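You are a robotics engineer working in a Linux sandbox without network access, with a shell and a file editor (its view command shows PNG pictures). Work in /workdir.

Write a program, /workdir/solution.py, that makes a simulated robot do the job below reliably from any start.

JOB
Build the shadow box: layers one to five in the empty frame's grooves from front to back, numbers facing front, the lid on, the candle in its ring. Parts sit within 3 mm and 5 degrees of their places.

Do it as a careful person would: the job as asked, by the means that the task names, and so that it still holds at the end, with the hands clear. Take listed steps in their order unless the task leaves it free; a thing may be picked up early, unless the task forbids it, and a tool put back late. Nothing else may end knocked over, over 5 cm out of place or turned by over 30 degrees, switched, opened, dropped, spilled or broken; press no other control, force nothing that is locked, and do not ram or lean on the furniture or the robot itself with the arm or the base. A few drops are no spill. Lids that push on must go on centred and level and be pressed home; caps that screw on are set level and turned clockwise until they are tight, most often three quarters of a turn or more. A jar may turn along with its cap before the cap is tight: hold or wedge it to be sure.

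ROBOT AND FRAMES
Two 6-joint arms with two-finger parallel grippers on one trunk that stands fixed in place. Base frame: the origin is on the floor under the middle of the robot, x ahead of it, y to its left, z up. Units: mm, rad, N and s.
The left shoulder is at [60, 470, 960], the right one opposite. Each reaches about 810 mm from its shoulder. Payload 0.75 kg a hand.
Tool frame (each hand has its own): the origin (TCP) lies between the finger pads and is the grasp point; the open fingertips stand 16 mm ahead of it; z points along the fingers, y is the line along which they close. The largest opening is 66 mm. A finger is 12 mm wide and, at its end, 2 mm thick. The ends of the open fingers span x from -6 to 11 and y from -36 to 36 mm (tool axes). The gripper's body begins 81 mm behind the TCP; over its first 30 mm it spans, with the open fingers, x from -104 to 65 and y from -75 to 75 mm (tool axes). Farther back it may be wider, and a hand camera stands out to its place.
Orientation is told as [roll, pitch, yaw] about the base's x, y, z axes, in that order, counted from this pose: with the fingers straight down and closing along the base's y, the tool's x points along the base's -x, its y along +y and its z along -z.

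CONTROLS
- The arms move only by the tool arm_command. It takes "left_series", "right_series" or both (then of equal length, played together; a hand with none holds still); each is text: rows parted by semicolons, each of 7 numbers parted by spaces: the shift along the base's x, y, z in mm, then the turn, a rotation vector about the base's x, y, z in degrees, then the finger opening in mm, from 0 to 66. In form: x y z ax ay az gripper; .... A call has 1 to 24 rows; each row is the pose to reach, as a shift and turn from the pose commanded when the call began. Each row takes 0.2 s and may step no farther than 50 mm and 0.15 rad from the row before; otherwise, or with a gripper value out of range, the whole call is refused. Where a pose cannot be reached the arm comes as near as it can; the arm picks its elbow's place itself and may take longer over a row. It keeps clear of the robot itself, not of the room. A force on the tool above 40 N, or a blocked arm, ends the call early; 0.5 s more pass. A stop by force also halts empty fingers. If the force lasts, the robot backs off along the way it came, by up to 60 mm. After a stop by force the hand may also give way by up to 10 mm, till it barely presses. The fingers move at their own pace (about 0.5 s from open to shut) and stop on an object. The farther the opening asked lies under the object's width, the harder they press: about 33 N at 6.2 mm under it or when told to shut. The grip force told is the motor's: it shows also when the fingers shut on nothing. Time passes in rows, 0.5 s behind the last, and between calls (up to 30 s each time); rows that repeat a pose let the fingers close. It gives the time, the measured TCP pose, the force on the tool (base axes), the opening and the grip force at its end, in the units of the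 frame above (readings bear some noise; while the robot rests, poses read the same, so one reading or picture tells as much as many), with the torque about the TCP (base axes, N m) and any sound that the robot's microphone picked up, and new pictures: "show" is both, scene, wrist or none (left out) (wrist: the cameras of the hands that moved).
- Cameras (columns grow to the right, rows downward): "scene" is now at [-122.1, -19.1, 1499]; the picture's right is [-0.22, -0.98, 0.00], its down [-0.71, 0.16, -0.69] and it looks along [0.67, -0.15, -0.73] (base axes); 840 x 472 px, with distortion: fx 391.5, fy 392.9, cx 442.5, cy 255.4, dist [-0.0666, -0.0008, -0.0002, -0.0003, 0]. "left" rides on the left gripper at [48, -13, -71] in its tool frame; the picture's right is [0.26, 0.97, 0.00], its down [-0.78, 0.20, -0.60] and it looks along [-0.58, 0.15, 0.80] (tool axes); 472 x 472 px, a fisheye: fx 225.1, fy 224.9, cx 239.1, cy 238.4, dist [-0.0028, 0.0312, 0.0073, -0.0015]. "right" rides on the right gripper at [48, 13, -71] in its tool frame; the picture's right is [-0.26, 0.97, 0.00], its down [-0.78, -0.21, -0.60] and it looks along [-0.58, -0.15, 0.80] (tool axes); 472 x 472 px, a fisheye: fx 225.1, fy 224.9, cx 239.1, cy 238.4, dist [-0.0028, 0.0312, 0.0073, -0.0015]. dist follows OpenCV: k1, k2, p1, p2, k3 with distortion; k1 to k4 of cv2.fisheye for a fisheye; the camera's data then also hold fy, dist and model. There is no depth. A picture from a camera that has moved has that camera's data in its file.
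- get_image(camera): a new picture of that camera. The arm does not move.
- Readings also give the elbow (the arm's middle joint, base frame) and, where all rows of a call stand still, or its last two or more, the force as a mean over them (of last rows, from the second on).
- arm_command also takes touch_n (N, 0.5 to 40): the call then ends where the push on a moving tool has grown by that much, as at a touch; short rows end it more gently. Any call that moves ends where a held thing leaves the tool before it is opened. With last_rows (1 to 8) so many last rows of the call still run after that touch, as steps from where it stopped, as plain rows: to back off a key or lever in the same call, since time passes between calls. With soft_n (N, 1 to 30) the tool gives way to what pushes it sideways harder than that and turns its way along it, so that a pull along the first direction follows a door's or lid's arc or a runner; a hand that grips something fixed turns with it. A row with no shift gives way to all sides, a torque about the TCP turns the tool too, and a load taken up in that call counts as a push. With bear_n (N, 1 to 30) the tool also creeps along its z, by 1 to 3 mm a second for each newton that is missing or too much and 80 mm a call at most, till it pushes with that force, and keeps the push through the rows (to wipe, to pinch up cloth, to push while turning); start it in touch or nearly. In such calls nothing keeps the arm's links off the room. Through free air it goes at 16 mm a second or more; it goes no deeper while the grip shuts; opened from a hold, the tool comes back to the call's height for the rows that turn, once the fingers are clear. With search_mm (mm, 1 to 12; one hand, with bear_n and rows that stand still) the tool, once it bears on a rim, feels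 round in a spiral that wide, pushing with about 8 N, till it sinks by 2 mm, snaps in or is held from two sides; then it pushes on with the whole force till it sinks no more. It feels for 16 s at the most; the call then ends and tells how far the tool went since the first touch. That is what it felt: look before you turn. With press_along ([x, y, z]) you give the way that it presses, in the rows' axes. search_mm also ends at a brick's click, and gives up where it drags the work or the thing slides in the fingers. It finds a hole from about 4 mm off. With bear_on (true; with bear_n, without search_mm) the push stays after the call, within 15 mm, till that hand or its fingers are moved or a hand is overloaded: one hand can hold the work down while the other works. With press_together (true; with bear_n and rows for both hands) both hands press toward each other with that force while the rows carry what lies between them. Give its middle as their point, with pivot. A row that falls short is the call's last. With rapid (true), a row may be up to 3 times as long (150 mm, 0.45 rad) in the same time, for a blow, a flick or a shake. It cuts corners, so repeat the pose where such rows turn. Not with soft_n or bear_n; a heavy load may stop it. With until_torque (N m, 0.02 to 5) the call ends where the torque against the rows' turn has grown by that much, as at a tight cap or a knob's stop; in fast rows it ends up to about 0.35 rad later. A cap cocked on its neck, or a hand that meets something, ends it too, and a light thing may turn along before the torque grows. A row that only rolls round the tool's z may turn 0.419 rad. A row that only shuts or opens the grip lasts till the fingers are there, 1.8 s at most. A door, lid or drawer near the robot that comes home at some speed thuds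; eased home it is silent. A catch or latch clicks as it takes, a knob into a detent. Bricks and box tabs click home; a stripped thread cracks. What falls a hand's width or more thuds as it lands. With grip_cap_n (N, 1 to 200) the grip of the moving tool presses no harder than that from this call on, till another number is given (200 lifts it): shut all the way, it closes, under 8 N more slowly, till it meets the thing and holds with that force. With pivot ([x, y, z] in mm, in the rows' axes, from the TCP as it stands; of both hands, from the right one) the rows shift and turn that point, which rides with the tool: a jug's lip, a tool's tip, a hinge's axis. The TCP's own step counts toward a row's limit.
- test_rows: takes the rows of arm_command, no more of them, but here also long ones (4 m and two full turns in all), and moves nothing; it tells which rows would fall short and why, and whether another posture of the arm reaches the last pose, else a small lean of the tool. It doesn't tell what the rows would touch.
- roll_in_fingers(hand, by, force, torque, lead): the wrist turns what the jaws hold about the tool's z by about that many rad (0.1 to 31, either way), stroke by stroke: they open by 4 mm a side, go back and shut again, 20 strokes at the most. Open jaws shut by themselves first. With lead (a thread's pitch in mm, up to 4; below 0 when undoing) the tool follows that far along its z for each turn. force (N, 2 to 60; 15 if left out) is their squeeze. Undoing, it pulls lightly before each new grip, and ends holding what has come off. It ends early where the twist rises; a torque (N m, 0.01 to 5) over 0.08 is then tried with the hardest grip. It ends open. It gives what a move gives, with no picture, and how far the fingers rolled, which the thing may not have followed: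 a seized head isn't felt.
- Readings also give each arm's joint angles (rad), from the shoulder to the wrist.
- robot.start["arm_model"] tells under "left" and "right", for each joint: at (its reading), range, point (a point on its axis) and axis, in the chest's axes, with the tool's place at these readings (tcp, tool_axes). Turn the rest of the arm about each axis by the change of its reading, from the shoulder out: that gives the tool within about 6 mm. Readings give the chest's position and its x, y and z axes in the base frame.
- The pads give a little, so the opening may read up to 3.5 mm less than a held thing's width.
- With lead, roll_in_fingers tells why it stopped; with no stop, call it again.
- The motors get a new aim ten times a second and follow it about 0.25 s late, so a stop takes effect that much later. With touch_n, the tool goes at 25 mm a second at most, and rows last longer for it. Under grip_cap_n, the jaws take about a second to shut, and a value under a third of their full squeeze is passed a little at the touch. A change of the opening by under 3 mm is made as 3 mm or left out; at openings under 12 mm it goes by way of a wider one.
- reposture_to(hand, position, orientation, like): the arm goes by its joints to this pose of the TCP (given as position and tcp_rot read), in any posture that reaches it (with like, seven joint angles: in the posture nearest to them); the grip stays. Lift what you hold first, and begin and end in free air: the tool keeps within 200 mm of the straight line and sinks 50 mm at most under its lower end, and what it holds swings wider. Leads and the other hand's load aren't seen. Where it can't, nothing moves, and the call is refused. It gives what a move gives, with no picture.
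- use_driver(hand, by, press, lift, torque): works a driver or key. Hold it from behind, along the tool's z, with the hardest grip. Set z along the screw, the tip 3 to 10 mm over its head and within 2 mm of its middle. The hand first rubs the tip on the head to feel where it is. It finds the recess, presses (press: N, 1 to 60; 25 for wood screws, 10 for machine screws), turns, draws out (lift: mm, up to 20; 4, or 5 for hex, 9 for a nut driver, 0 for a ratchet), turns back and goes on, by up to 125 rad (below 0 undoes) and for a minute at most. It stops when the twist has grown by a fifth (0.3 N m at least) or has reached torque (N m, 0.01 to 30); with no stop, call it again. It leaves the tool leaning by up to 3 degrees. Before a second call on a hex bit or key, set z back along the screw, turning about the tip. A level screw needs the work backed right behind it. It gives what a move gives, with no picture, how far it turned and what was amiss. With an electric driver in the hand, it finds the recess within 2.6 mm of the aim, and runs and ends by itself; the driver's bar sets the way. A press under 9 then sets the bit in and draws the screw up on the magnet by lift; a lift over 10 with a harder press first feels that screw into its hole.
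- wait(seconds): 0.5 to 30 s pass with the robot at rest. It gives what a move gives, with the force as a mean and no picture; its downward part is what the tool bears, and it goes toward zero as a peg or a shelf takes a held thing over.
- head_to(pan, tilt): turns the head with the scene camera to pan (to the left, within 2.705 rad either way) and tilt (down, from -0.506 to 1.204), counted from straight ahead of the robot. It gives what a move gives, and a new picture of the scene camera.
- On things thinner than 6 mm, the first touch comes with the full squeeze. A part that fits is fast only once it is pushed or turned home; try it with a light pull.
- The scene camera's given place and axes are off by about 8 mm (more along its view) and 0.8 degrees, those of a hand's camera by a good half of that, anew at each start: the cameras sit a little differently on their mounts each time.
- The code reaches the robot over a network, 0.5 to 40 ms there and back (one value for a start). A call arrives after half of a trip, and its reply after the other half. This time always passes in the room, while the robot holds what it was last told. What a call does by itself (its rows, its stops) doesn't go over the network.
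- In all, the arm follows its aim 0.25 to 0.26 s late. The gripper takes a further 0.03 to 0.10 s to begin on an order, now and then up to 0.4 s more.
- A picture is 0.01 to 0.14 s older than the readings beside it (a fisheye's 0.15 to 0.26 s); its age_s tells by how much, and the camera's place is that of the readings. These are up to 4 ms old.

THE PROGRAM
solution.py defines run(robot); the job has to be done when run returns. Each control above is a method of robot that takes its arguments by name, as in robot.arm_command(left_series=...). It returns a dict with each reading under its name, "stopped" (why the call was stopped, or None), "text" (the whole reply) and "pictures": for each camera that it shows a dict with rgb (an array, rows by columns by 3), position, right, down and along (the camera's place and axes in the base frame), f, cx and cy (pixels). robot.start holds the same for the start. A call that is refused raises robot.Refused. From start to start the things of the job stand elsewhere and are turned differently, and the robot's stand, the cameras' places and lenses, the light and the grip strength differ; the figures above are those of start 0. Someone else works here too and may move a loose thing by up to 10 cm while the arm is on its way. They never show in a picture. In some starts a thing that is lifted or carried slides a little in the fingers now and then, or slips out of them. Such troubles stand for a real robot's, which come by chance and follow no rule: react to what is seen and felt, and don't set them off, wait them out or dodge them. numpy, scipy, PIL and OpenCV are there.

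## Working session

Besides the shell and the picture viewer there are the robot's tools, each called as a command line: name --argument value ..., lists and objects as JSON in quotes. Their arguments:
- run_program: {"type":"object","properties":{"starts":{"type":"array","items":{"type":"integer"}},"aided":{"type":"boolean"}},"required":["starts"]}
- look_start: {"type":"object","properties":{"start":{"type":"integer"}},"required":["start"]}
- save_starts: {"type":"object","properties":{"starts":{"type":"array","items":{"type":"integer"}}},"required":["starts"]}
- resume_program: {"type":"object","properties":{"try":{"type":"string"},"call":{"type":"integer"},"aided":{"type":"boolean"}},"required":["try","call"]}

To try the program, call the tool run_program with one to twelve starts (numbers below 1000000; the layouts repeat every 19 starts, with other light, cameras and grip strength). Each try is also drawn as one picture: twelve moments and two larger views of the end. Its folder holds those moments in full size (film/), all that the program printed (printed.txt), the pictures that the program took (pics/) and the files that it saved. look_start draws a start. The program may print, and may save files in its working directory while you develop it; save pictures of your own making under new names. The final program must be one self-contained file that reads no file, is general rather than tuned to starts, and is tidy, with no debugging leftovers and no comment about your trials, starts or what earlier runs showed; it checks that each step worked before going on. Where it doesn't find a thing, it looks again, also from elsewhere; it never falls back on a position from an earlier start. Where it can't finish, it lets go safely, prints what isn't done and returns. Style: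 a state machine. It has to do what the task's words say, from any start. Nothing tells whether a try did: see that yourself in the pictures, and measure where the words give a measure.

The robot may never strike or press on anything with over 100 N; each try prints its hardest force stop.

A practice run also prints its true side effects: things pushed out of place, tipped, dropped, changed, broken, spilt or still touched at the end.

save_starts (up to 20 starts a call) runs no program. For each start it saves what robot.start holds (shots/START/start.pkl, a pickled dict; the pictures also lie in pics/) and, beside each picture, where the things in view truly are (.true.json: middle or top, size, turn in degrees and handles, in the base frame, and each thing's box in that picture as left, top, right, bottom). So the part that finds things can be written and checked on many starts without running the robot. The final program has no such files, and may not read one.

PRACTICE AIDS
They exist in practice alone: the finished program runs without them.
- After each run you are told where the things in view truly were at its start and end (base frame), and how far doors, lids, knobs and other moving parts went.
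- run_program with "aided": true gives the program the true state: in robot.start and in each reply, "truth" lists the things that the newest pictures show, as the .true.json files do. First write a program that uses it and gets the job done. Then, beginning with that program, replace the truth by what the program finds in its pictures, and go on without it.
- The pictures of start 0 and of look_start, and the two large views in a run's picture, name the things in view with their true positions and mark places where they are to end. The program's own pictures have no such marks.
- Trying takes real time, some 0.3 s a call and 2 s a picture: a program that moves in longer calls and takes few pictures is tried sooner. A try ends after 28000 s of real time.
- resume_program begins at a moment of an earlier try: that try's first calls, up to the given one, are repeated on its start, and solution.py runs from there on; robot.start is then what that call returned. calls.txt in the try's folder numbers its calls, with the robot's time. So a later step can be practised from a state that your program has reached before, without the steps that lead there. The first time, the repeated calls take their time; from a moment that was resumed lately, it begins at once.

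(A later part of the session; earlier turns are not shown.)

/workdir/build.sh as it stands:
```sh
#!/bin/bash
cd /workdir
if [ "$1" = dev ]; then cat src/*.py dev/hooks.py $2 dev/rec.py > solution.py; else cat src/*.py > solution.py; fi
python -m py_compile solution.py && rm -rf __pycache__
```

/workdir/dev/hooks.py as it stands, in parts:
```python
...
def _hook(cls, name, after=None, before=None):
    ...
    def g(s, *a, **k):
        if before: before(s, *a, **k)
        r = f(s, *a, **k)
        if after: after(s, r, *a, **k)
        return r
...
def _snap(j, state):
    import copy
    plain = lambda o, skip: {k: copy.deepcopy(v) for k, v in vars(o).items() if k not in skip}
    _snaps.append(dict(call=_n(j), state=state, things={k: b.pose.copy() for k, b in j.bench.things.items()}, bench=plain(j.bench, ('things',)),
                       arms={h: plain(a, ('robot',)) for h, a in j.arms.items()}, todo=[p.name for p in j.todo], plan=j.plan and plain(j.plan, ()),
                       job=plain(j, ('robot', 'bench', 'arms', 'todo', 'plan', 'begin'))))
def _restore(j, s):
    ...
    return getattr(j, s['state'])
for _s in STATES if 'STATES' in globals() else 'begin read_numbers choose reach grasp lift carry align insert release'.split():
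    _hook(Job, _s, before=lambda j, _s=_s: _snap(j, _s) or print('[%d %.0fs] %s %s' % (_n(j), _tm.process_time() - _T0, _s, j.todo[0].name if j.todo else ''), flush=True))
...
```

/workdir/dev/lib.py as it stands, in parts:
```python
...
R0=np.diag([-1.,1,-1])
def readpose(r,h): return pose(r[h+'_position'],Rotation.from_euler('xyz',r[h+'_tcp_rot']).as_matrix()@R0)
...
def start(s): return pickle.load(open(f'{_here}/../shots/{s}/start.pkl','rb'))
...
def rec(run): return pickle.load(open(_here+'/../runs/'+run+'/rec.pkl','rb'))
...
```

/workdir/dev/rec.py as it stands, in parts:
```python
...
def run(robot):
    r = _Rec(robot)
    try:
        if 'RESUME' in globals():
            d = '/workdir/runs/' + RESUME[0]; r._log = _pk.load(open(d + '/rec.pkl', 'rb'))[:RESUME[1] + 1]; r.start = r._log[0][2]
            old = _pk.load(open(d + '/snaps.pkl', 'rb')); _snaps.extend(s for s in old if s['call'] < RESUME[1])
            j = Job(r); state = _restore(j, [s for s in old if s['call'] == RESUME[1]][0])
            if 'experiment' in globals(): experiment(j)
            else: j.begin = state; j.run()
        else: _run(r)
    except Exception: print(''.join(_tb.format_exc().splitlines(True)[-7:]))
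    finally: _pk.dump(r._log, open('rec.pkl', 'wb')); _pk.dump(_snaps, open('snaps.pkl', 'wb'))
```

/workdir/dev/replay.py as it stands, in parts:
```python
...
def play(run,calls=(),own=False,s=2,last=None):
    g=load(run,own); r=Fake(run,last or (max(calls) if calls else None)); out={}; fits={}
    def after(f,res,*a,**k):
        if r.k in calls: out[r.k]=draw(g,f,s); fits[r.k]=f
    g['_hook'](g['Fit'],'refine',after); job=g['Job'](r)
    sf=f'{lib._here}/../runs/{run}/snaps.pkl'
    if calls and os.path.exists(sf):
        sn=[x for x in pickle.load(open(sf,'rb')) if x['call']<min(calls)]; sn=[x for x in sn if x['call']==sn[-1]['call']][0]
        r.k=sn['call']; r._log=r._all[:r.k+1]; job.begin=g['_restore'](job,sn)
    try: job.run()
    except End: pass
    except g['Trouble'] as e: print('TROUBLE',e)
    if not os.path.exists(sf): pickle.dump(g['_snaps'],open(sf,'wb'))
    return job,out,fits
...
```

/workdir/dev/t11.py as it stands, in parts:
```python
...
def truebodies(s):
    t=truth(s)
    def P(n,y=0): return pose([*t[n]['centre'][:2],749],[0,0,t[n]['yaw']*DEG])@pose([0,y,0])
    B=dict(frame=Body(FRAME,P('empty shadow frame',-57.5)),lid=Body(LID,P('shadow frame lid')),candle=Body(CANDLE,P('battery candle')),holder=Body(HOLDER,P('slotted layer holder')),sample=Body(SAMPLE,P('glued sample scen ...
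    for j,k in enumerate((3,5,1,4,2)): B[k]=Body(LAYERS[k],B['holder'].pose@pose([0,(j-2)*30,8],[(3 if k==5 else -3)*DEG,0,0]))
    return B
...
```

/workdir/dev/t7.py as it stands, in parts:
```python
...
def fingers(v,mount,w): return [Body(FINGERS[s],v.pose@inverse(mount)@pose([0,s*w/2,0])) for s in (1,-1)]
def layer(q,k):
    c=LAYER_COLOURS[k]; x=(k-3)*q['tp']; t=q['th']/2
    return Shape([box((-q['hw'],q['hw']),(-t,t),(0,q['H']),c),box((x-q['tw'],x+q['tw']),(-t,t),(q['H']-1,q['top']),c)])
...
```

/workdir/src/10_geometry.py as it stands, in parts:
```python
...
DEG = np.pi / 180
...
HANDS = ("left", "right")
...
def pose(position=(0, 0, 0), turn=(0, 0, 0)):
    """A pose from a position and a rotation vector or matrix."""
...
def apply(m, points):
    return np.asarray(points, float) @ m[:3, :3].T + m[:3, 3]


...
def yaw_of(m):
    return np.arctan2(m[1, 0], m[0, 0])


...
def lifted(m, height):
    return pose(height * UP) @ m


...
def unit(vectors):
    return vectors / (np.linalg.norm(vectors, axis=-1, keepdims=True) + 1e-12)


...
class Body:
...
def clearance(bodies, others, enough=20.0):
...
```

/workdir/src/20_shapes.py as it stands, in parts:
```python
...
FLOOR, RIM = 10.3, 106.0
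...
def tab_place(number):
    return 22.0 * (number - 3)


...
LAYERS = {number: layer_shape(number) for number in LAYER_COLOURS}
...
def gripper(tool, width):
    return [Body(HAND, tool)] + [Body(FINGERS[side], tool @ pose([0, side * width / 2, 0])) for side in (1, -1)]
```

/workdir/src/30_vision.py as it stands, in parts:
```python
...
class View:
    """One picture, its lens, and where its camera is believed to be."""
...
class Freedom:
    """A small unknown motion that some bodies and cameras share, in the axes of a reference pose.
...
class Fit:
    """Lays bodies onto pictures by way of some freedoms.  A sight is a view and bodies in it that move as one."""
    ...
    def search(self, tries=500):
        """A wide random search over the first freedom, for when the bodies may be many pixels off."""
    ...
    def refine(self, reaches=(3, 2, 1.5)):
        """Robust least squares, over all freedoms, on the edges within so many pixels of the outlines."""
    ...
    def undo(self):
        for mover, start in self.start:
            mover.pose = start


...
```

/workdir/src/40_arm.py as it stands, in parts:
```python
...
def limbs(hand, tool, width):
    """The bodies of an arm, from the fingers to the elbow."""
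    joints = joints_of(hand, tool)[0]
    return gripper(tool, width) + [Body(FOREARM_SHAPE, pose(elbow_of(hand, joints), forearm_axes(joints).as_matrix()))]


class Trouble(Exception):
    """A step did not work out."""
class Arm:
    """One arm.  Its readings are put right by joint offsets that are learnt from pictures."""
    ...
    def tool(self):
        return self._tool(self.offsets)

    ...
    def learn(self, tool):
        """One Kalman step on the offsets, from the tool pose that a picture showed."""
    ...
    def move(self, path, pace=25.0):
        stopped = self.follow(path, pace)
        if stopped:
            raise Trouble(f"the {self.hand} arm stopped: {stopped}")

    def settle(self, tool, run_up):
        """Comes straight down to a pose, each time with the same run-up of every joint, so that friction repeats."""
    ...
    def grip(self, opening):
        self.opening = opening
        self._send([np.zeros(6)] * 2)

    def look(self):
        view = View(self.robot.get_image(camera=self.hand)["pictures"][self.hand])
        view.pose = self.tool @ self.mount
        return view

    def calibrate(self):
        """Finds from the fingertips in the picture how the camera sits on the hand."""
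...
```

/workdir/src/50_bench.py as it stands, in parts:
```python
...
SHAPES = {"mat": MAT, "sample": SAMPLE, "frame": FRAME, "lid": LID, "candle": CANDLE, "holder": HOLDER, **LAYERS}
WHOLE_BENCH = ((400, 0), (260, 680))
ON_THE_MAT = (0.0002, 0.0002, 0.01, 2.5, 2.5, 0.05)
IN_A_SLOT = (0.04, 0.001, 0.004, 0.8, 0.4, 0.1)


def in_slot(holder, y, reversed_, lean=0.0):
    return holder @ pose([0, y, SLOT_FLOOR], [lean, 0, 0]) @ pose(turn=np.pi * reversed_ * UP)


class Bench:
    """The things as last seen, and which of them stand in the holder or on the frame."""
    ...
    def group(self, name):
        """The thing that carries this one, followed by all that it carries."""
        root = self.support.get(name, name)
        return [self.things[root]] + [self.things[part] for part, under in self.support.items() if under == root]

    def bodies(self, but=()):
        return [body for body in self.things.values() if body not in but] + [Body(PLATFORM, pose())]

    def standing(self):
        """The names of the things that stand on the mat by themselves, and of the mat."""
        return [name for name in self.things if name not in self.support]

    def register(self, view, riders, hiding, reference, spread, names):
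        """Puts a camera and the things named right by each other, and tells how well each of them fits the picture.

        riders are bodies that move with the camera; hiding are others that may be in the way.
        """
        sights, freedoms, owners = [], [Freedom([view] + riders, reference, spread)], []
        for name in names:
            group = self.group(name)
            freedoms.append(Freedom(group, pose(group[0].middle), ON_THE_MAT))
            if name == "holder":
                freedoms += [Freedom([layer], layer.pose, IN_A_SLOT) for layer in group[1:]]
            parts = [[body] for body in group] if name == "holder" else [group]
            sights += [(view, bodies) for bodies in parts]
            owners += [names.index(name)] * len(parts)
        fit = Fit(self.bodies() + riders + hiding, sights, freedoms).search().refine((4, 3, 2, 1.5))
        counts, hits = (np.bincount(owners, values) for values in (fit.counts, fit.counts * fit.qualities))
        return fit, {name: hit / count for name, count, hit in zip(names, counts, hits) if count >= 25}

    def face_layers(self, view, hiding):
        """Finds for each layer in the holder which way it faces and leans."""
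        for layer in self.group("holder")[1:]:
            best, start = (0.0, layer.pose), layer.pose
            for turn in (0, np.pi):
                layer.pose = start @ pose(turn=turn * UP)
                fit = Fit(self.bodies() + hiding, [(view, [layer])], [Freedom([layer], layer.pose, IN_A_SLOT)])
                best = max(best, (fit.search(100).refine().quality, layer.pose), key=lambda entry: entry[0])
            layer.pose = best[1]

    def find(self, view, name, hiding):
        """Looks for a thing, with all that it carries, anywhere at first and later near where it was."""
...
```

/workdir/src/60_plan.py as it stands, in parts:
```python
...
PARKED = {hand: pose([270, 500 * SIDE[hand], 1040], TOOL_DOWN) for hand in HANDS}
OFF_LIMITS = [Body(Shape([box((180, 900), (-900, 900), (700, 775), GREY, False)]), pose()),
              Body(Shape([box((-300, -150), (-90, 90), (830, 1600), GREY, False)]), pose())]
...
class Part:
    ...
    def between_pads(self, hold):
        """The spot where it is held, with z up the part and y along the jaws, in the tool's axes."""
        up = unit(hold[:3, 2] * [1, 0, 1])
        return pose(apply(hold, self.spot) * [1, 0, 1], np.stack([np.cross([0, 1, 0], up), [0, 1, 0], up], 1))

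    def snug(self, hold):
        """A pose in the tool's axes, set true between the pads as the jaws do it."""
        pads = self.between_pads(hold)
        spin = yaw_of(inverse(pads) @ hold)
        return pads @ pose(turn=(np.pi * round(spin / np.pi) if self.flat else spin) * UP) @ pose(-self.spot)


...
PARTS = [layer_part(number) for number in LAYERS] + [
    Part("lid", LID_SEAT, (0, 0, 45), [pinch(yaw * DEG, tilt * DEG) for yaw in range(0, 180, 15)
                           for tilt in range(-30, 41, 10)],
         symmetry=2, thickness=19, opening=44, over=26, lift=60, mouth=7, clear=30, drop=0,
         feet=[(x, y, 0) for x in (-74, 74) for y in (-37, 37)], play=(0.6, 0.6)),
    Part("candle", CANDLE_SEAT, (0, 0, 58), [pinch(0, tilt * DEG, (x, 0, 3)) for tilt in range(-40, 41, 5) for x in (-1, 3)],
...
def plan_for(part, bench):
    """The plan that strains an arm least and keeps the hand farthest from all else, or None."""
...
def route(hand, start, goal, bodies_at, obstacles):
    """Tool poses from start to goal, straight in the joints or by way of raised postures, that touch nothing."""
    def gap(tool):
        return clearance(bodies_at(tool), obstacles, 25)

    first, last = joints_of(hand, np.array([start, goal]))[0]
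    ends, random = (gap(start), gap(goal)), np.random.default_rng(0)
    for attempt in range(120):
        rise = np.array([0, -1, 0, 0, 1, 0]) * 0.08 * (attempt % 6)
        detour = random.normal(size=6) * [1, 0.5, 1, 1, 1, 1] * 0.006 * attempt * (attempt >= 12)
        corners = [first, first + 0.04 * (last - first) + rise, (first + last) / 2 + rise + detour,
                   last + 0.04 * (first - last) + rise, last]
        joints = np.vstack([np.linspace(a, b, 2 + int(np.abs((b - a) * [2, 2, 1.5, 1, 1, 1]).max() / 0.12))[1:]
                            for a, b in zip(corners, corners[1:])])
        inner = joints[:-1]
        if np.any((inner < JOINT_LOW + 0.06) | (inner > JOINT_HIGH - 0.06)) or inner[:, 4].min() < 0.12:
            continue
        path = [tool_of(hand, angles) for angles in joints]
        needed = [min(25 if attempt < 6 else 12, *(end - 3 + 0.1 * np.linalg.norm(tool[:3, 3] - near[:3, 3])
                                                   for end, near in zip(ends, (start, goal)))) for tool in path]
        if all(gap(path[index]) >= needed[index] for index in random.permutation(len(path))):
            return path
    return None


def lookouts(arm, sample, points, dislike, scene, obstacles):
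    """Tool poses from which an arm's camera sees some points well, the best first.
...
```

```bash
cd /workdir && python - <<'E'
def sub(f,a,b,n=1):
    s=open(f).read(); assert a in s,(f,a); open(f,'w').write(s.replace(a,b,n))
sub('src/60_plan.py','''    for attempt in range(120):
        rise = np.array([0, -1, 0, 0, 1, 0]) * 0.08 * (attempt % 6)
        detour = random.normal(size=6) * [1, 0.5, 1, 1, 1, 1] * 0.006 * attempt * (attempt >= 12)
        corners = [first, first + 0.04 * (last - first) + rise, (first + last) / 2 + rise + detour,
                   last + 0.04 * (first - last) + rise, last]
''','''    for attempt in range(400):
        rise, boldness = np.array([0, -1, 0, 0, 1, 0]) * 0.08 * (attempt % 6), np.clip((attempt - 11) / 100, 0, 1)
        detour = boldness * (random.uniform(-0.5, 0.5, 6) * (last - first) + random.normal(size=6) * 0.001 * attempt)
        rises = [rise * (boldness == 0 or random.random() < 0.6) for _ in range(2)]
        corners = [first, first + 0.04 * (last - first) + rises[0], (first + last) / 2 + rise + detour,
                   last + 0.04 * (first - last) + rises[1], last]
''')
s=open('src/50_bench.py').read()
a=s.index('    def register('); b=s.index('    def face_layers')
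s=s[:a]+'''    def members(self, name):
        """The name of the thing that carries this one, followed by those of all that it carries."""
        root = self.support.get(name, name)
        return [root] + [part for part, under in self.support.items() if under == root]

    def register(self, view, riders, hiding, spread, roots):
        """Puts a camera and some things right by each other, and tells how well each of them fits the picture.

        riders are bodies that move with the camera; hiding are others that may be in the way.
        """
        freedoms, names = [Freedom([view] + riders, view.pose, spread)], []
        for root in roots:
            group = self.group(root)
            freedoms.append(Freedom(group, pose(group[0].middle), ON_THE_MAT))
            freedoms += [Freedom([layer], layer.pose, IN_A_SLOT) for layer in group[1:] if root == "holder"]
            names += self.members(root)
        fit = Fit(self.bodies() + riders + hiding, [(view, [self.things[name]]) for name in names], freedoms)
        fit.search().refine((4, 3, 2, 1.5))
        qualities = {}
        for name in names:
            some = np.isin(np.arange(len(names)), [names.index(one) for one in (self.members(name) if name in roots else [name])])
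            if fit.counts[some].sum() >= 25:
                qualities[name] = np.average(fit.qualities[some], weights=fit.counts[some])
        return fit, qualities

    def update(self, view, hiding, wanted):
        """Checks in an overview that things stand where they did, looks for those that don't, and lists the missing."""
        qualities = self.register(view, [], hiding, OVERVIEW, self.standing())[1] if self.things else {}
        return [name for name in wanted if qualities.get(name, 0) < 0.5 and not self.find(view, name, hiding)]

'''+s[b:]
s=s.replace('''        """The thing that carries this one, followed by all that it carries."""
        root = self.support.get(name, name)
        return [self.things[root]] + [self.things[part] for part, under in self.support.items() if under == root]
''','''        return [self.things[member] for member in self.members(name)]
''')
s=s.replace('''IN_A_SLOT =''','''OVERVIEW = (0.012, 0.012, 0.012, 6.0, 6.0, 6.0)
IN_A_SLOT =''')
open('src/50_bench.py','w').write(s)
E
cat > src/70_job.py <<'E'


# ---------------------------------------------------------------- the job

FIRST_LOOK, LATER_LOOK = np.array([0.035] * 3 + [11.0] * 3), np.array([0.014] * 3 + [4.0] * 3)
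HEAD_POSES = ((0.0, 0.95), (0.35, 1.05), (-0.35, 0.85))
TROUBLES_PER_PART = 6


class Job:
    """The state machine.  Each state is a method that returns the next one."""

    def __init__(self, robot):
        self.robot, self.bench = robot, Bench()
        self.arms = {hand: Arm(robot, hand) for hand in HANDS}
        self.calibrated, self.looked, self.numbers_read = set(), set(), False
        self.todo, self.troubles, self.tries = list(PARTS), 0, 0
        self.plan = self.hold = self.taken_from = None

    def run(self):
        state = self.begin
        while state:
            try:
                state = state()
            except (Trouble, self.robot.Refused) as trouble:
                print(f"Trouble with {title(self.part.name)}: {trouble}")
                self.troubles += 1
                state = self.back_off if self.troubles <= TROUBLES_PER_PART else self.give_up

    # ---- shorthands

    @property
    def part(self):
        return self.todo[0]

    @property
    def body(self):
        return self.bench.things[self.part.name]

    @property
    def worker(self):
        return self.arms[self.plan.hand]

    @property
    def watcher(self):
        return self.other(self.worker)

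    def other(self, arm):
        return next(one for one in self.arms.values() if one is not arm)

    def seat(self, height=0.0):
        return lifted(self.bench.things["frame"].pose @ self.plan.seat, height)

    def miss(self, height):
        """How far the part's feet are from where they belong at a height over the seat, in the frame's axes."""
        offsets = apply(self.body.pose, self.part.feet) - apply(self.seat(height), self.part.feet)
        return offsets @ self.bench.things["frame"].pose[:3, :3]

    # ---- moving

    def load_of(self, arm):
        """The body that an arm holds, if any, at its present place."""
        if self.hold is None or arm is not self.worker:
            return []
        self.body.pose = arm.tool @ self.hold
        return [self.body]

    def travel(self, arm, *goals):
        """Takes an arm to the first of the goals that it has a free way to."""
        load = self.load_of(arm)
        obstacles = self.bench.bodies(but=load) + OFF_LIMITS + self.other(arm).bodies()
        for goal in goals:
            path = route(arm.hand, arm.tool, goal, lambda tool: limbs(arm.hand, tool, max(arm.width, arm.opening))
                         + [Body(body.shape, tool @ self.hold) for body in load], obstacles)
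            if path:
                arm.move(path, 20 if load else 30)
                self.load_of(arm)
                return
        raise Trouble(f"the {arm.hand} arm has no free way")

    def park(self, arm):
        if np.linalg.norm(arm.tool[:3, 3] - PARKED[arm.hand][:3, 3]) > 60:
            self.travel(arm, PARKED[arm.hand])
        if not self.load_of(arm) and arm.opening < 66:
            arm.grip(66.0)

    def go_and_look(self, arm, points, dislike, hiding, busy=()):
        obstacles = self.bench.bodies() + OFF_LIMITS + self.other(arm).bodies() + list(busy)
        self.travel(arm, *lookouts(arm, View(self.robot.start["pictures"][arm.hand]), points, dislike, hiding, obstacles)[:4])

    # ---- seeing

    def locate(self, arm, name):
        """Finds from a hand's camera where that hand truly is, and where a thing and its neighbours stand."""
        bench, view = self.bench, arm.look()
        root = bench.members(name)[0]
        near = [one for one in bench.standing()
                if one == "mat" or np.linalg.norm(bench.things[one].middle - bench.things[root].middle) < 260]
        for spread in (LATER_LOOK, FIRST_LOOK, 1.6 * FIRST_LOOK)[arm.hand not in self.looked:]:
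            fit, qualities = bench.register(view, arm.bodies(), self.other(arm).bodies(), spread, near)
            if qualities.get(root, 0) > 0.5:
                arm.learn(view.pose @ inverse(arm.mount))
                self.looked.add(arm.hand)
                return view
            fit.undo()
        raise Trouble(f"{title(root)} is not where it was")

    def watch(self):
        """Finds from both hand cameras where the held part is, over the frame and in the fingers."""
        worker, watcher, part, body = self.worker, self.watcher, self.part, self.body
        body.pose = worker.tool @ part.snug(self.hold)
        own, side, frame = worker.look(), watcher.look(), self.bench.group("frame")
        holding, looking = worker.bodies(), watcher.bodies()
        scene = self.bench.bodies() + holding + looking
        watching = Freedom([side] + looking, side.pose, LATER_LOOK / 2)
        sliding = Freedom([body], worker.tool @ part.between_pads(self.hold),
                          (0.004, 0.05, 0.004 if part.flat else 0.03, 2.0, 0.3, 2.0))
        carrying = Freedom([own, body] + holding, own.pose, LATER_LOOK)
        sights = [(side, frame), (side, [body]), (own, frame)] + [(own, [body])] * (not part.flat)
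        Fit(scene, sights[:1], [watching]).refine((3,))
        Fit(scene, sights[1:3], [carrying]).search()
        Fit(scene, sights[1::2], [sliding]).search(200)
        fit = Fit(scene, sights, [watching, sliding, carrying]).refine((3, 2, 1.5, 1.5))
        if fit.qualities[:2].min() < 0.45:
            raise Trouble("it or the frame is not where it should be")
        watcher.learn(side.pose @ inverse(watcher.mount))
        worker.learn(own.pose @ inverse(worker.mount))
        self.hold = inverse(worker.tool) @ body.pose

    # ---- states

    def begin(self):
        for arm in self.arms.values():
            self.park(arm)
            if arm.hand not in self.calibrated and arm.calibrate():
                self.calibrated.add(arm.hand)
        return self.survey

    def survey(self):
        missing = [name for name in STANDING if name not in self.bench.support]
        hiding = [body for arm in self.arms.values() for body in arm.bodies()]
        for pan, tilt in HEAD_POSES:
            missing = self.bench.update(View(self.robot.head_to(pan=pan, tilt=tilt)["pictures"]["scene"]), hiding, missing)
            if not missing:
                return self.carry if self.hold is not None else self.choose if self.numbers_read else self.read_numbers
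        raise Trouble(f"{title(missing[0])} is not to be seen")

    def read_numbers(self):
        holder = self.bench.things["holder"].pose
        arm = self.arms["left" if holder[1, 3] > 0 else "right"]
        points = np.array([apply(self.bench.things[number].pose, [tab_place(number), 0, 101]) for number in LAYERS])
        self.go_and_look(arm, points, lambda away: 4 * (away @ holder[:3, 0]) ** 2 + (away[:, 0] > 0), [])
        self.bench.face_layers(self.locate(arm, "holder"), arm.bodies())
        self.numbers_read = True
        return self.choose

    def choose(self):
        self.plan = plan_for(self.part, self.bench)
        if self.plan is None:
            raise Trouble("no grip reaches both places")
        self.body.pose = self.body.pose @ self.plan.turn
        self.park(self.watcher)
        return self.reach

    def reach(self):
        arm = self.worker
        self.travel(arm, lifted(self.body.pose @ self.plan.grip, 75))
        self.locate(arm, self.part.name)
        arm.opening = self.part.opening
        return self.grasp

    def grasp(self):
        arm, part = self.worker, self.part
        for height, play in ((part.over, 3.5), (0, 1.8)):
            for _ in range(5):
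                arm.settle(lifted(self.body.pose @ self.plan.grip, height), part.over + 22 - height)
                self.locate(arm, part.name)
                miss = arm.tool[:3, 3] - lifted(self.body.pose @ self.plan.grip, height)[:3, 3]
                if np.linalg.norm(miss) < play:
                    break
            else:
                raise Trouble("the hand does not get to it")
        arm.grip(0.0)
        self.hold, self.taken_from = part.snug(inverse(arm.tool) @ self.body.pose), arm.tool
        self.bench.support[part.name] = "hand"
        return self.lift

    def lift(self):
        arm = self.worker
        arm.move([lifted(arm.tool, 20), lifted(arm.tool, self.part.lift)], [7, 15])
        return self.carry

    def carry(self):
        part, frame = self.part, self.bench.things["frame"].pose
        self.travel(self.worker, self.seat(part.clear + 20) @ inverse(self.hold))
        low = self.seat(part.mouth + 5)
        points = np.vstack([apply(low, part.feet), apply(low, (self.body.shape.low + self.body.shape.high) / 2),
                            apply(frame, [(x, y, RIM) for x in (-70, 70) for y in (0, 66)])])
        busy = [body for height in (self.plan.release, part.mouth, part.clear)
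                for body in limbs(self.plan.hand, self.seat(height) @ inverse(self.hold), part.opening)]
        self.go_and_look(self.watcher, points, lambda away: 4 * (away @ frame[:3, 0]) ** 2 + 1.5 * away[:, 2] ** 2,
                         limbs(self.plan.hand, low @ inverse(self.hold), part.thickness), busy)
        self.locate(self.watcher, "frame")
        self.watch()
        self.tries = 0
        return self.align

    def align(self):
        part = self.part
        for height, play in ((part.clear, 3.0), (part.mouth + 5, part.play)):
            for _ in range(8):
                self.worker.settle(self.seat(height) @ inverse(self.hold), part.clear + 20 - height)
                self.watch()
                if np.all(np.abs(self.miss(height)[:, :2]) < play):
                    break
            else:
                raise Trouble("it cannot be lined up")
        return self.insert

    def insert(self):
        arm, part = self.worker, self.part
        for height in sorted({max(part.mouth - depth, self.plan.release) for depth in (8, 50, 200)}, reverse=True):
            arm.move([lifted(arm.tool, -self.miss(height)[:, 2].mean())], 7)
            self.watch()
            if self.miss(height)[:, 2].max() > 4:
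                self.tries += 1
                if self.tries > 4:
                    raise Trouble("it does not go in")
                arm.move([lifted(arm.tool, part.clear - height)], 10)
                return self.align
        return self.release

    def release(self):
        arm = self.worker
        arm.grip(self.part.thickness + 10.0)
        self.hold, self.body.pose = None, self.seat()
        self.bench.support[self.part.name] = "frame"
        arm.move([lifted(arm.tool, 70)], 10)
        return self.check

    def check(self):
        self.locate(self.watcher, "frame")
        self.park(self.watcher)
        self.park(self.worker)
        self.todo.pop(0)
        self.troubles = 0
        return self.survey if self.todo else None

    def back_off(self):
        """Draws the hands straight up out of the work and parks them, to look at the bench anew."""
        for arm in self.arms.values():
            for _ in range(8):
                load = self.load_of(arm)
                if clearance(gripper(arm.tool, arm.width) + load, self.bench.bodies(but=load), 25) < 25:
                    arm.move([lifted(arm.tool, 25)], 10)
        for arm in sorted(self.arms.values(), key=lambda one: self.plan is not None and one is self.worker):
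            self.park(arm)
        return self.begin

    def give_up(self):
        print("Not done:", ", ".join(title(part.name) for part in self.todo))


def run(robot):
    Job(robot).run()
E
python - <<'E'
def sub(f,a,b,n=1):
    s=open(f).read(); assert a in s,(f,a); open(f,'w').write(s.replace(a,b,n))
sub('/workdir/src/50_bench.py','''WHOLE_BENCH =''','''STANDING = ("mat", "sample", "frame", "lid", "candle", "holder")
WHOLE_BENCH =''')
sub('/workdir/src/50_bench.py','''def in_slot(''','''def title(name):
    return f"layer {name}" if name in LAYERS else f"the {name}"


def in_slot(''')
sub('/workdir/dev/hooks.py',"STATES if 'STATES' in globals() else 'begin read_numbers choose reach grasp lift carry align insert release'.split()","[n for n in list(vars(Job))[list(vars(Job)).index('begin'):] if callable(vars(Job)[n])]")
sub('/workdir/dev/hooks.py',"job=plain(j, ('robot', 'bench', 'arms', 'todo', 'plan', 'begin'))","job=plain(j, ('robot', 'bench', 'arms', 'todo', 'plan', 'begin'))")
sub('/workdir/dev/rec.py',"else: j.begin = state; j.run()","else: _once(j, state); j.run()")
sub('/workdir/dev/replay.py',"job.begin=g['_restore'](job,sn)","g['_once'](job,g['_restore'](job,sn))")
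open('/workdir/dev/hooks.py','a').write('''
def _once(j, state):
    def first():
        del j.begin
        return state
    j.begin = first
_hook(Bench, 'find', lambda b, r, v, name, h: print('   find', name, r, r and b.things[name].middle, r and round(yaw_of(b.things[name].pose) / DEG)))
_hook(Arm, 'grip', lambda a, r, o: print('   grip', a.hand, o, '->', a.width))
''')
E
cat dev/t16.py
```

```text
from lib import *
from t11 import truebodies
import time,sys
class R: pass
for s in map(int,sys.argv[1:]):
    b=Bench(); b.things=truebodies(s); b.support={k:'holder' for k in LAYERS}; r=R(); r.start=start(s); arms={h:Arm(r,h) for h in HANDS}
    F=b.things['frame'].pose; print('==',s,round(yaw_of(F)/DEG))
    for p in PARTS:
        t=time.time(); pl=plan_for(p,b); t1=time.time()-t
        if pl is None: print(p.name,'NO PLAN'); continue
        body=b.things[p.name]; A=body.pose@pl.turn@pl.grip; B=F@pl.seat@pl.grip; h=pl.hand; o=[x for x in HANDS if x!=h][0]
        others=b.bodies(but=[body]); q,d=joints_of(h,np.array([A,lifted(A,p.lift),lifted(B,p.clear+20),B]))
        t=time.time(); rt=route(h,lifted(A,p.lift),lifted(B,p.clear+20),lambda T:limbs(h,T,2)+[Body(body.shape,T@inverse(pl.grip))],others+OFF_LIMITS+limbs(o,PARKED[o],66)); t2=time.time()-t
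        body.pose=lifted(F@pl.seat,p.mouth+5); b.support[p.name]='frame'
        pts=np.vstack([apply(body.pose,p.feet),apply(F,[(x,y,RIM) for x in (-70,70) for y in (0,66)]),[body.middle]])
        wk=[x for z in (pl.release,p.mouth,p.clear+20) for x in limbs(h,lifted(B,z),20)]
        t=time.time(); L=lookouts(arms[o],View(r.start['pictures'][o]),pts,lambda a:4*(a@F[:3,0])**2+1.5*a[:,2]**2,limbs(h,body.pose@pl.grip,2),b.bodies()+wk+OFF_LIMITS); t3=time.time()-t
        body.pose=F@pl.seat
        if L:
            e=apply(inverse(F),(L[0]@arms[o].mount)[:3,3])-apply(inverse(F),pts.mean(0)); ob='az%4.0f el%3.0f d%.0f'%(np.arctan2(e[0],-e[1])/DEG,np.arcsin(unit(e)[2])/DEG,np.linalg.norm(e))
        else: ob='NONE'
        print('%-6s %-5s tilt%4.0f rel%3d str %.0f gap %.1f %.1f j6 %5.1f %5.1f route %s obs %s  t %.1f %.1f %.1f'%(p.name,h,np.arcsin(-pl.grip[2,0])/DEG,pl.release,d.max(),clearance(limbs(h,A,p.opening),others),clearance(limbs(h,lifted(B,pl.release),p.thickness+10),others),q[0,5],q[3,5],rt and len(rt),ob,t1,t2,t3),flush=True)
```

```bash
cd /workdir/dev && cat > dry.py <<'E'
"""dry.py starts... : the job without vision on an ideal robot"""
from lib import *
import lib,sys,time
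from t11 import truebodies
class Ideal:
    class Refused(Exception): pass
    def __init__(s,st): s.start=st; s.r=dict(st); s.rows=0
    def arm_command(s,**kw):
        for h in HANDS:
            if h+'_series' in kw:
                rows=np.array([x.split() for x in kw[h+'_series'].split(';')],float); s.rows+=len(rows); x=rows[-1]; T=readpose(s.r,h)
                T=pose(T[:3,3]+x[:3],(pose(turn=x[3:6]*DEG)@T)[:3,:3])
                s.r[h+'_position']=T[:3,3]; s.r[h+'_tcp_rot']=Rotation.from_matrix(T[:3,:3]@R0).as_euler('xyz'); s.r[h+'_grip_width']=max(x[6],s.held.get(h,0) if x[6]==0 else 0)
        return {**s.r,'stopped':None}
    def head_to(s,**k): return s.start
    def get_image(s,**k): return s.start
def dry(s,move=None):
    r=Ideal(start(s)); r.held={}; j=Job(r); T=truebodies(s); out=[]
    if move: move(T)
    def update(v,h,w):
        if not j.bench.things: j.bench.things=T; j.bench.support={k:'holder' for k in LAYERS}
        return []
    j.bench.update=update; j.bench.face_layers=lambda *a:None; j.locate=lambda *a:None; j.watch=lambda:j.load_of(j.worker)
    for a in j.arms.values(): a.calibrate=lambda:True
    ch=j.choose; ca=j.carry
    def choose():
        t=time.time(); n=ch(); p=j.plan; r.held={p.hand:j.part.thickness-1.5}; out.append('%s:%s%.0f/%d(%.0fs)'%(j.part.name,p.hand[0],np.arcsin(-p.grip[2,0])/DEG,p.release,time.time()-t)); return n
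    def carry():
        n=ca(); e=apply(inverse(T['frame'].pose),(j.watcher.tool@j.watcher.mount)[:3,3])-apply(inverse(T['frame'].pose),j.seat(j.part.mouth)[:3,3]); out.append('[az%.0f el%.0f d%.0f]'%(np.arctan2(e[0],-e[1])/DEG,np.arcsin(unit(e)[2])/DEG,np.linalg.norm(e))); return n
    j.choose=choose; j.carry=carry
    t=time.time(); j.run(); print(s,'yaw %.0f'%(yaw_of(T['frame'].pose)/DEG),'LEFT %d'%len(j.todo) if j.todo else 'ok','%.0fs'%(time.time()-t),'rows',r.rows,' '.join(out),flush=True)
if __name__=='__main__':
    for s in map(int,sys.argv[1:]): dry(s)
E
export OMP_NUM_THREADS=1; (python dry.py 0 1 2 3 4 5 6 7 8 > /tmp/d1.txt 2>&1 &) ; timeout 550 python dry.py 9 10 11 12 13 14 15 16 17 18 > /tmp/d2.txt 2>&1; sleep 5; cat /tmp/d1.txt /tmp/d2.txt
```

```text
0 yaw -64 ok 14s rows 2198 1:l40/12(0s) [az15 el46 d200] 2:l45/20(0s) [az25 el45 d204] 3:r-30/0(0s) [az-36 el34 d206] 4:r50/16(0s) [az-25 el43 d211] 5:r-25/8(0s) [az-24 el42 d215] lid:r-0/0(0s) [az-146 el23 d242] candle:r10/0(6s) [az-22 el38 d357]
1 yaw -90 ok 12s rows 2127 1:l15/12(0s) [az171 el23 d214] 2:l-20/20(0s) [az170 el34 d210] 3:l-20/20(1s) [az160 el25 d204] 4:l-30/16(1s) [az159 el35 d201] 5:r-20/8(0s) [az0 el42 d216] lid:r-0/0(0s) [az-10 el23 d242] candle:r15/0(3s) [az-0 el46 d314]
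2 yaw -173 ok 9s rows 1945 1:l-0/8(0s) [az-168 el23 d214] 2:l-15/4(0s) [az-167 el24 d209] 3:l-15/4(0s) [az-177 el24 d243] 4:l-15/4(1s) [az-167 el35 d201] 5:l-15/8(0s) [az-177 el36 d196] lid:l20/0(0s) [az-177 el33 d203] candle:r15/0(3s) [az2 el32 d265]
Trouble with layer 2: no grip reaches both places
Trouble with layer 2: no grip reaches both places
Trouble with layer 2: no grip reaches both places
Trouble with layer 2: no grip reaches both places
Trouble with layer 2: no grip reaches both places
Trouble with layer 2: no grip reaches both places
Trouble with layer 2: no grip reaches both places
Not done: layer 2, layer 3, layer 4, layer 5, the lid, the candle
3 yaw 133 LEFT 6 2s rows 497 1:r-35/12(0s) [az7 el25 d234]
4 yaw 99 ok 13s rows 2363 1:l-30/12(0s) [az-179 el23 d254] 2:l-15/4(0s) [az-179 el24 d249] 3:l-15/4(0s) [az-179 el24 d243] 4:l-15/4(0s) [az-179 el25 d238] 5:l-15/8(0s) [az-168 el36 d196] lid:r-30/0(1s) [az31 el43 d244] candle:r15/0(3s) [az26 el39 d306]
5 yaw 164 ok 10s rows 1920 1:l-15/12(0s) [az176 el33 d255] 2:l-15/4(0s) [az176 el33 d250] 3:l-15/4(0s) [az176 el34 d245] 4:l-15/4(0s) [az-163 el35 d201] 5:l-15/8(0s) [az-163 el36 d196] lid:r20/0(1s) [az-4 el24 d202] candle:r15/0(3s) [az5 el32 d265]
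6 yaw -89 ok 11s rows 2262 1:l-30/12(0s) [az170 el42 d215] 2:l-30/16(0s) [az169 el43 d211] 3:r-20/4(0s) [az-11 el34 d246] 4:r-25/4(0s) [az-11 el43 d211] 5:r-15/8(0s) [az-10 el42 d216] lid:r-10/0(0s) [az-1 el33 d243] candle:r15/0(3s) [az-9 el46 d313]
7 yaw -90 ok 18s rows 2424 1:l-35/12(0s) [az-11 el46 d199] 2:l-35/20(0s) [az-0 el45 d203] 3:r-25/4(0s) [az0 el34 d246] 4:r40/0(0s) [az-10 el24 d210] 5:r-20/8(0s) [az-0 el42 d216] lid:r-0/0(0s) [az-0 el33 d243] candle:r15/0(5s) [az0 el46 d314]
8 yaw -89 ok 34s rows 2233 1:l-0/8(0s) [az20 el45 d240] 2:l-10/4(0s) [az-1 el35 d241] 3:l-0/8(0s) [az-1 el34 d246] 4:l5/12(1s) [az18 el43 d211] 5:l10/12(0s) [az-1 el33 d256] lid:r20/0(1s) [az-171 el24 d202] candle:l20/0(6s) [az7 el46 d314]
Trouble with layer 2: the right arm has no free way
Trouble with layer 2: the right arm has no free way
Trouble with layer 2: the right arm has no free way
Trouble with layer 2: the right arm has no free way
Trouble with layer 2: the right arm has no free way
Trouble with layer 2: the right arm has no free way
Trouble with layer 2: the right arm has no free way
Not done: layer 2, layer 3, layer 4, layer 5, the lid, the candle
9 yaw -90 LEFT 6 44s rows 627 1:l-0/8(0s) [az11 el45 d289] 2:l-15/4(0s) [az10 el25 d239]
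10 yaw -89 ok 18s rows 2346 1:l-15/12(0s) [az10 el46 d199] 2:l-20/20(0s) [az20 el45 d204] 3:l-25/16(0s) [az19 el44 d207] 4:l-30/16(0s) [az-1 el24 d250] 5:r-25/8(0s) [az-10 el42 d216] lid:r-0/0(0s) [az-1 el33 d243] candle:r15/0(5s) [az-9 el46 d313]
11 yaw -91 ok 16s rows 2075 1:l10/12(0s) [az162 el33 d214] 2:l-10/12(0s) [az162 el24 d208] 3:l-15/12(0s) [az161 el35 d205] 4:l-20/20(0s) [az20 el43 d211] 5:r-30/8(1s) [az-8 el42 d216] lid:r-0/0(0s) [az-19 el23 d242] candle:r15/0(4s) [az-7 el46 d314]
Trouble with the lid: the left arm has no free way
Trouble with the lid: the left arm has no free way
Trouble with the lid: the left arm has no free way
Trouble with the lid: the left arm has no free way
Trouble with the lid: the left arm has no free way
Trouble with the lid: the left arm has no free way
Trouble with the lid: the left arm has no free way
Not done: the lid, the candle
12 yaw -89 LEFT 2 94s rows 2068 1:l10/12(0s) [az160 el33 d214] 2:l10/12(0s) [az9 el25 d239] 3:l-15/12(0s) [az159 el34 d205] 4:l-25/16(0s) [az158 el35 d201] 5:r-25/8(1s) [az-10 el42 d216] lid:r-0/0(0s)
13 yaw -89 ok 13s rows 2459 1:l-30/12(0s) [az-1 el36 d197] 2:l-30/16(0s) [az20 el45 d204] 3:r-30/0(0s) [az-11 el25 d205] 4:r40/0(0s) [az-11 el24 d210] 5:r-25/8(0s) [az-10 el23 d215] lid:r-0/0(0s) [az-1 el33 d243] candle:r10/0(5s) [az-1 el46 d314]
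14 yaw 148 ok 11s rows 2043 1:l-20/12(0s) [az-169 el42 d215] 2:l-15/4(0s) [az-178 el33 d250] 3:l-15/4(0s) [az-158 el44 d207] 4:l-15/4(0s) [az-147 el35 d201] 5:l-15/8(0s) [az-178 el47 d199] lid:r20/0(1s) [az2 el33 d203] candle:r15/0(3s) [az-7 el32 d265]
15 yaw 136 ok 11s rows 2339 1:l25/12(0s) [az-176 el33 d255] 2:l20/4(0s) [az-176 el33 d250] 3:l15/4(0s) [az-176 el34 d245] 4:l15/4(0s) [az174 el45 d242] 5:l10/8(0s) [az174 el46 d238] lid:r20/0(0s) [az4 el33 d203] candle:r15/0(3s) [az-5 el32 d265]
Trouble with the candle: no grip reaches both places
Trouble with the candle: no grip reaches both places
Trouble with the candle: no grip reaches both places
Trouble with the candle: no grip reaches both places
Trouble with the candle: no grip reaches both places
Trouble with the candle: no grip reaches both places
Trouble with the candle: no grip reaches both places
Not done: the candle
16 yaw -90 LEFT 1 50s rows 2096 1:l-0/8(0s) [az0 el25 d234] 2:l10/12(0s) [az-0 el25 d239] 3:l10/12(0s) [az0 el24 d245] 4:l-15/12(0s) [az19 el43 d211] 5:l-20/20(0s) [az-0 el23 d255] lid:r20/0(1s) [az0 el23 d242]
Trouble with the candle: the right arm has no free way
Trouble with the candle: the right arm has no free way
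Trouble with the candle: the right arm has no free way
Trouble with the candle: the right arm has no free way
Trouble with the candle: the right arm has no free way
Trouble with the candle: the right arm has no free way
Trouble with the candle: the right arm has no free way
Not done: the candle
17 yaw 94 LEFT 1 62s rows 2439 1:l-30/12(0s) [az176 el23 d254] 2:l-20/4(0s) [az176 el24 d249] 3:l-15/4(0s) [az176 el24 d243] 4:l-15/4(0s) [az176 el25 d238] 5:l-15/8(0s) [az-173 el46 d199] lid:r10/0(0s) [az176 el23 d242] candle:r15/0(3s)
18 yaw -171 ok 10s rows 2465 1:r-40/12(0s) [az-10 el46 d239] 2:r-35/0(0s) [az-9 el45 d243] 3:r-25/4(0s) [az-9 el44 d247] 4:r-30/0(0s) [az-18 el24 d209] 5:r-15/8(0s) [az1 el23 d215] lid:r-10/0(0s) [az1 el24 d202] candle:r15/0(3s) [az1 el32 d265]
```

```bash
cd /workdir
./build.sh dev
```

```text
(no output)
```

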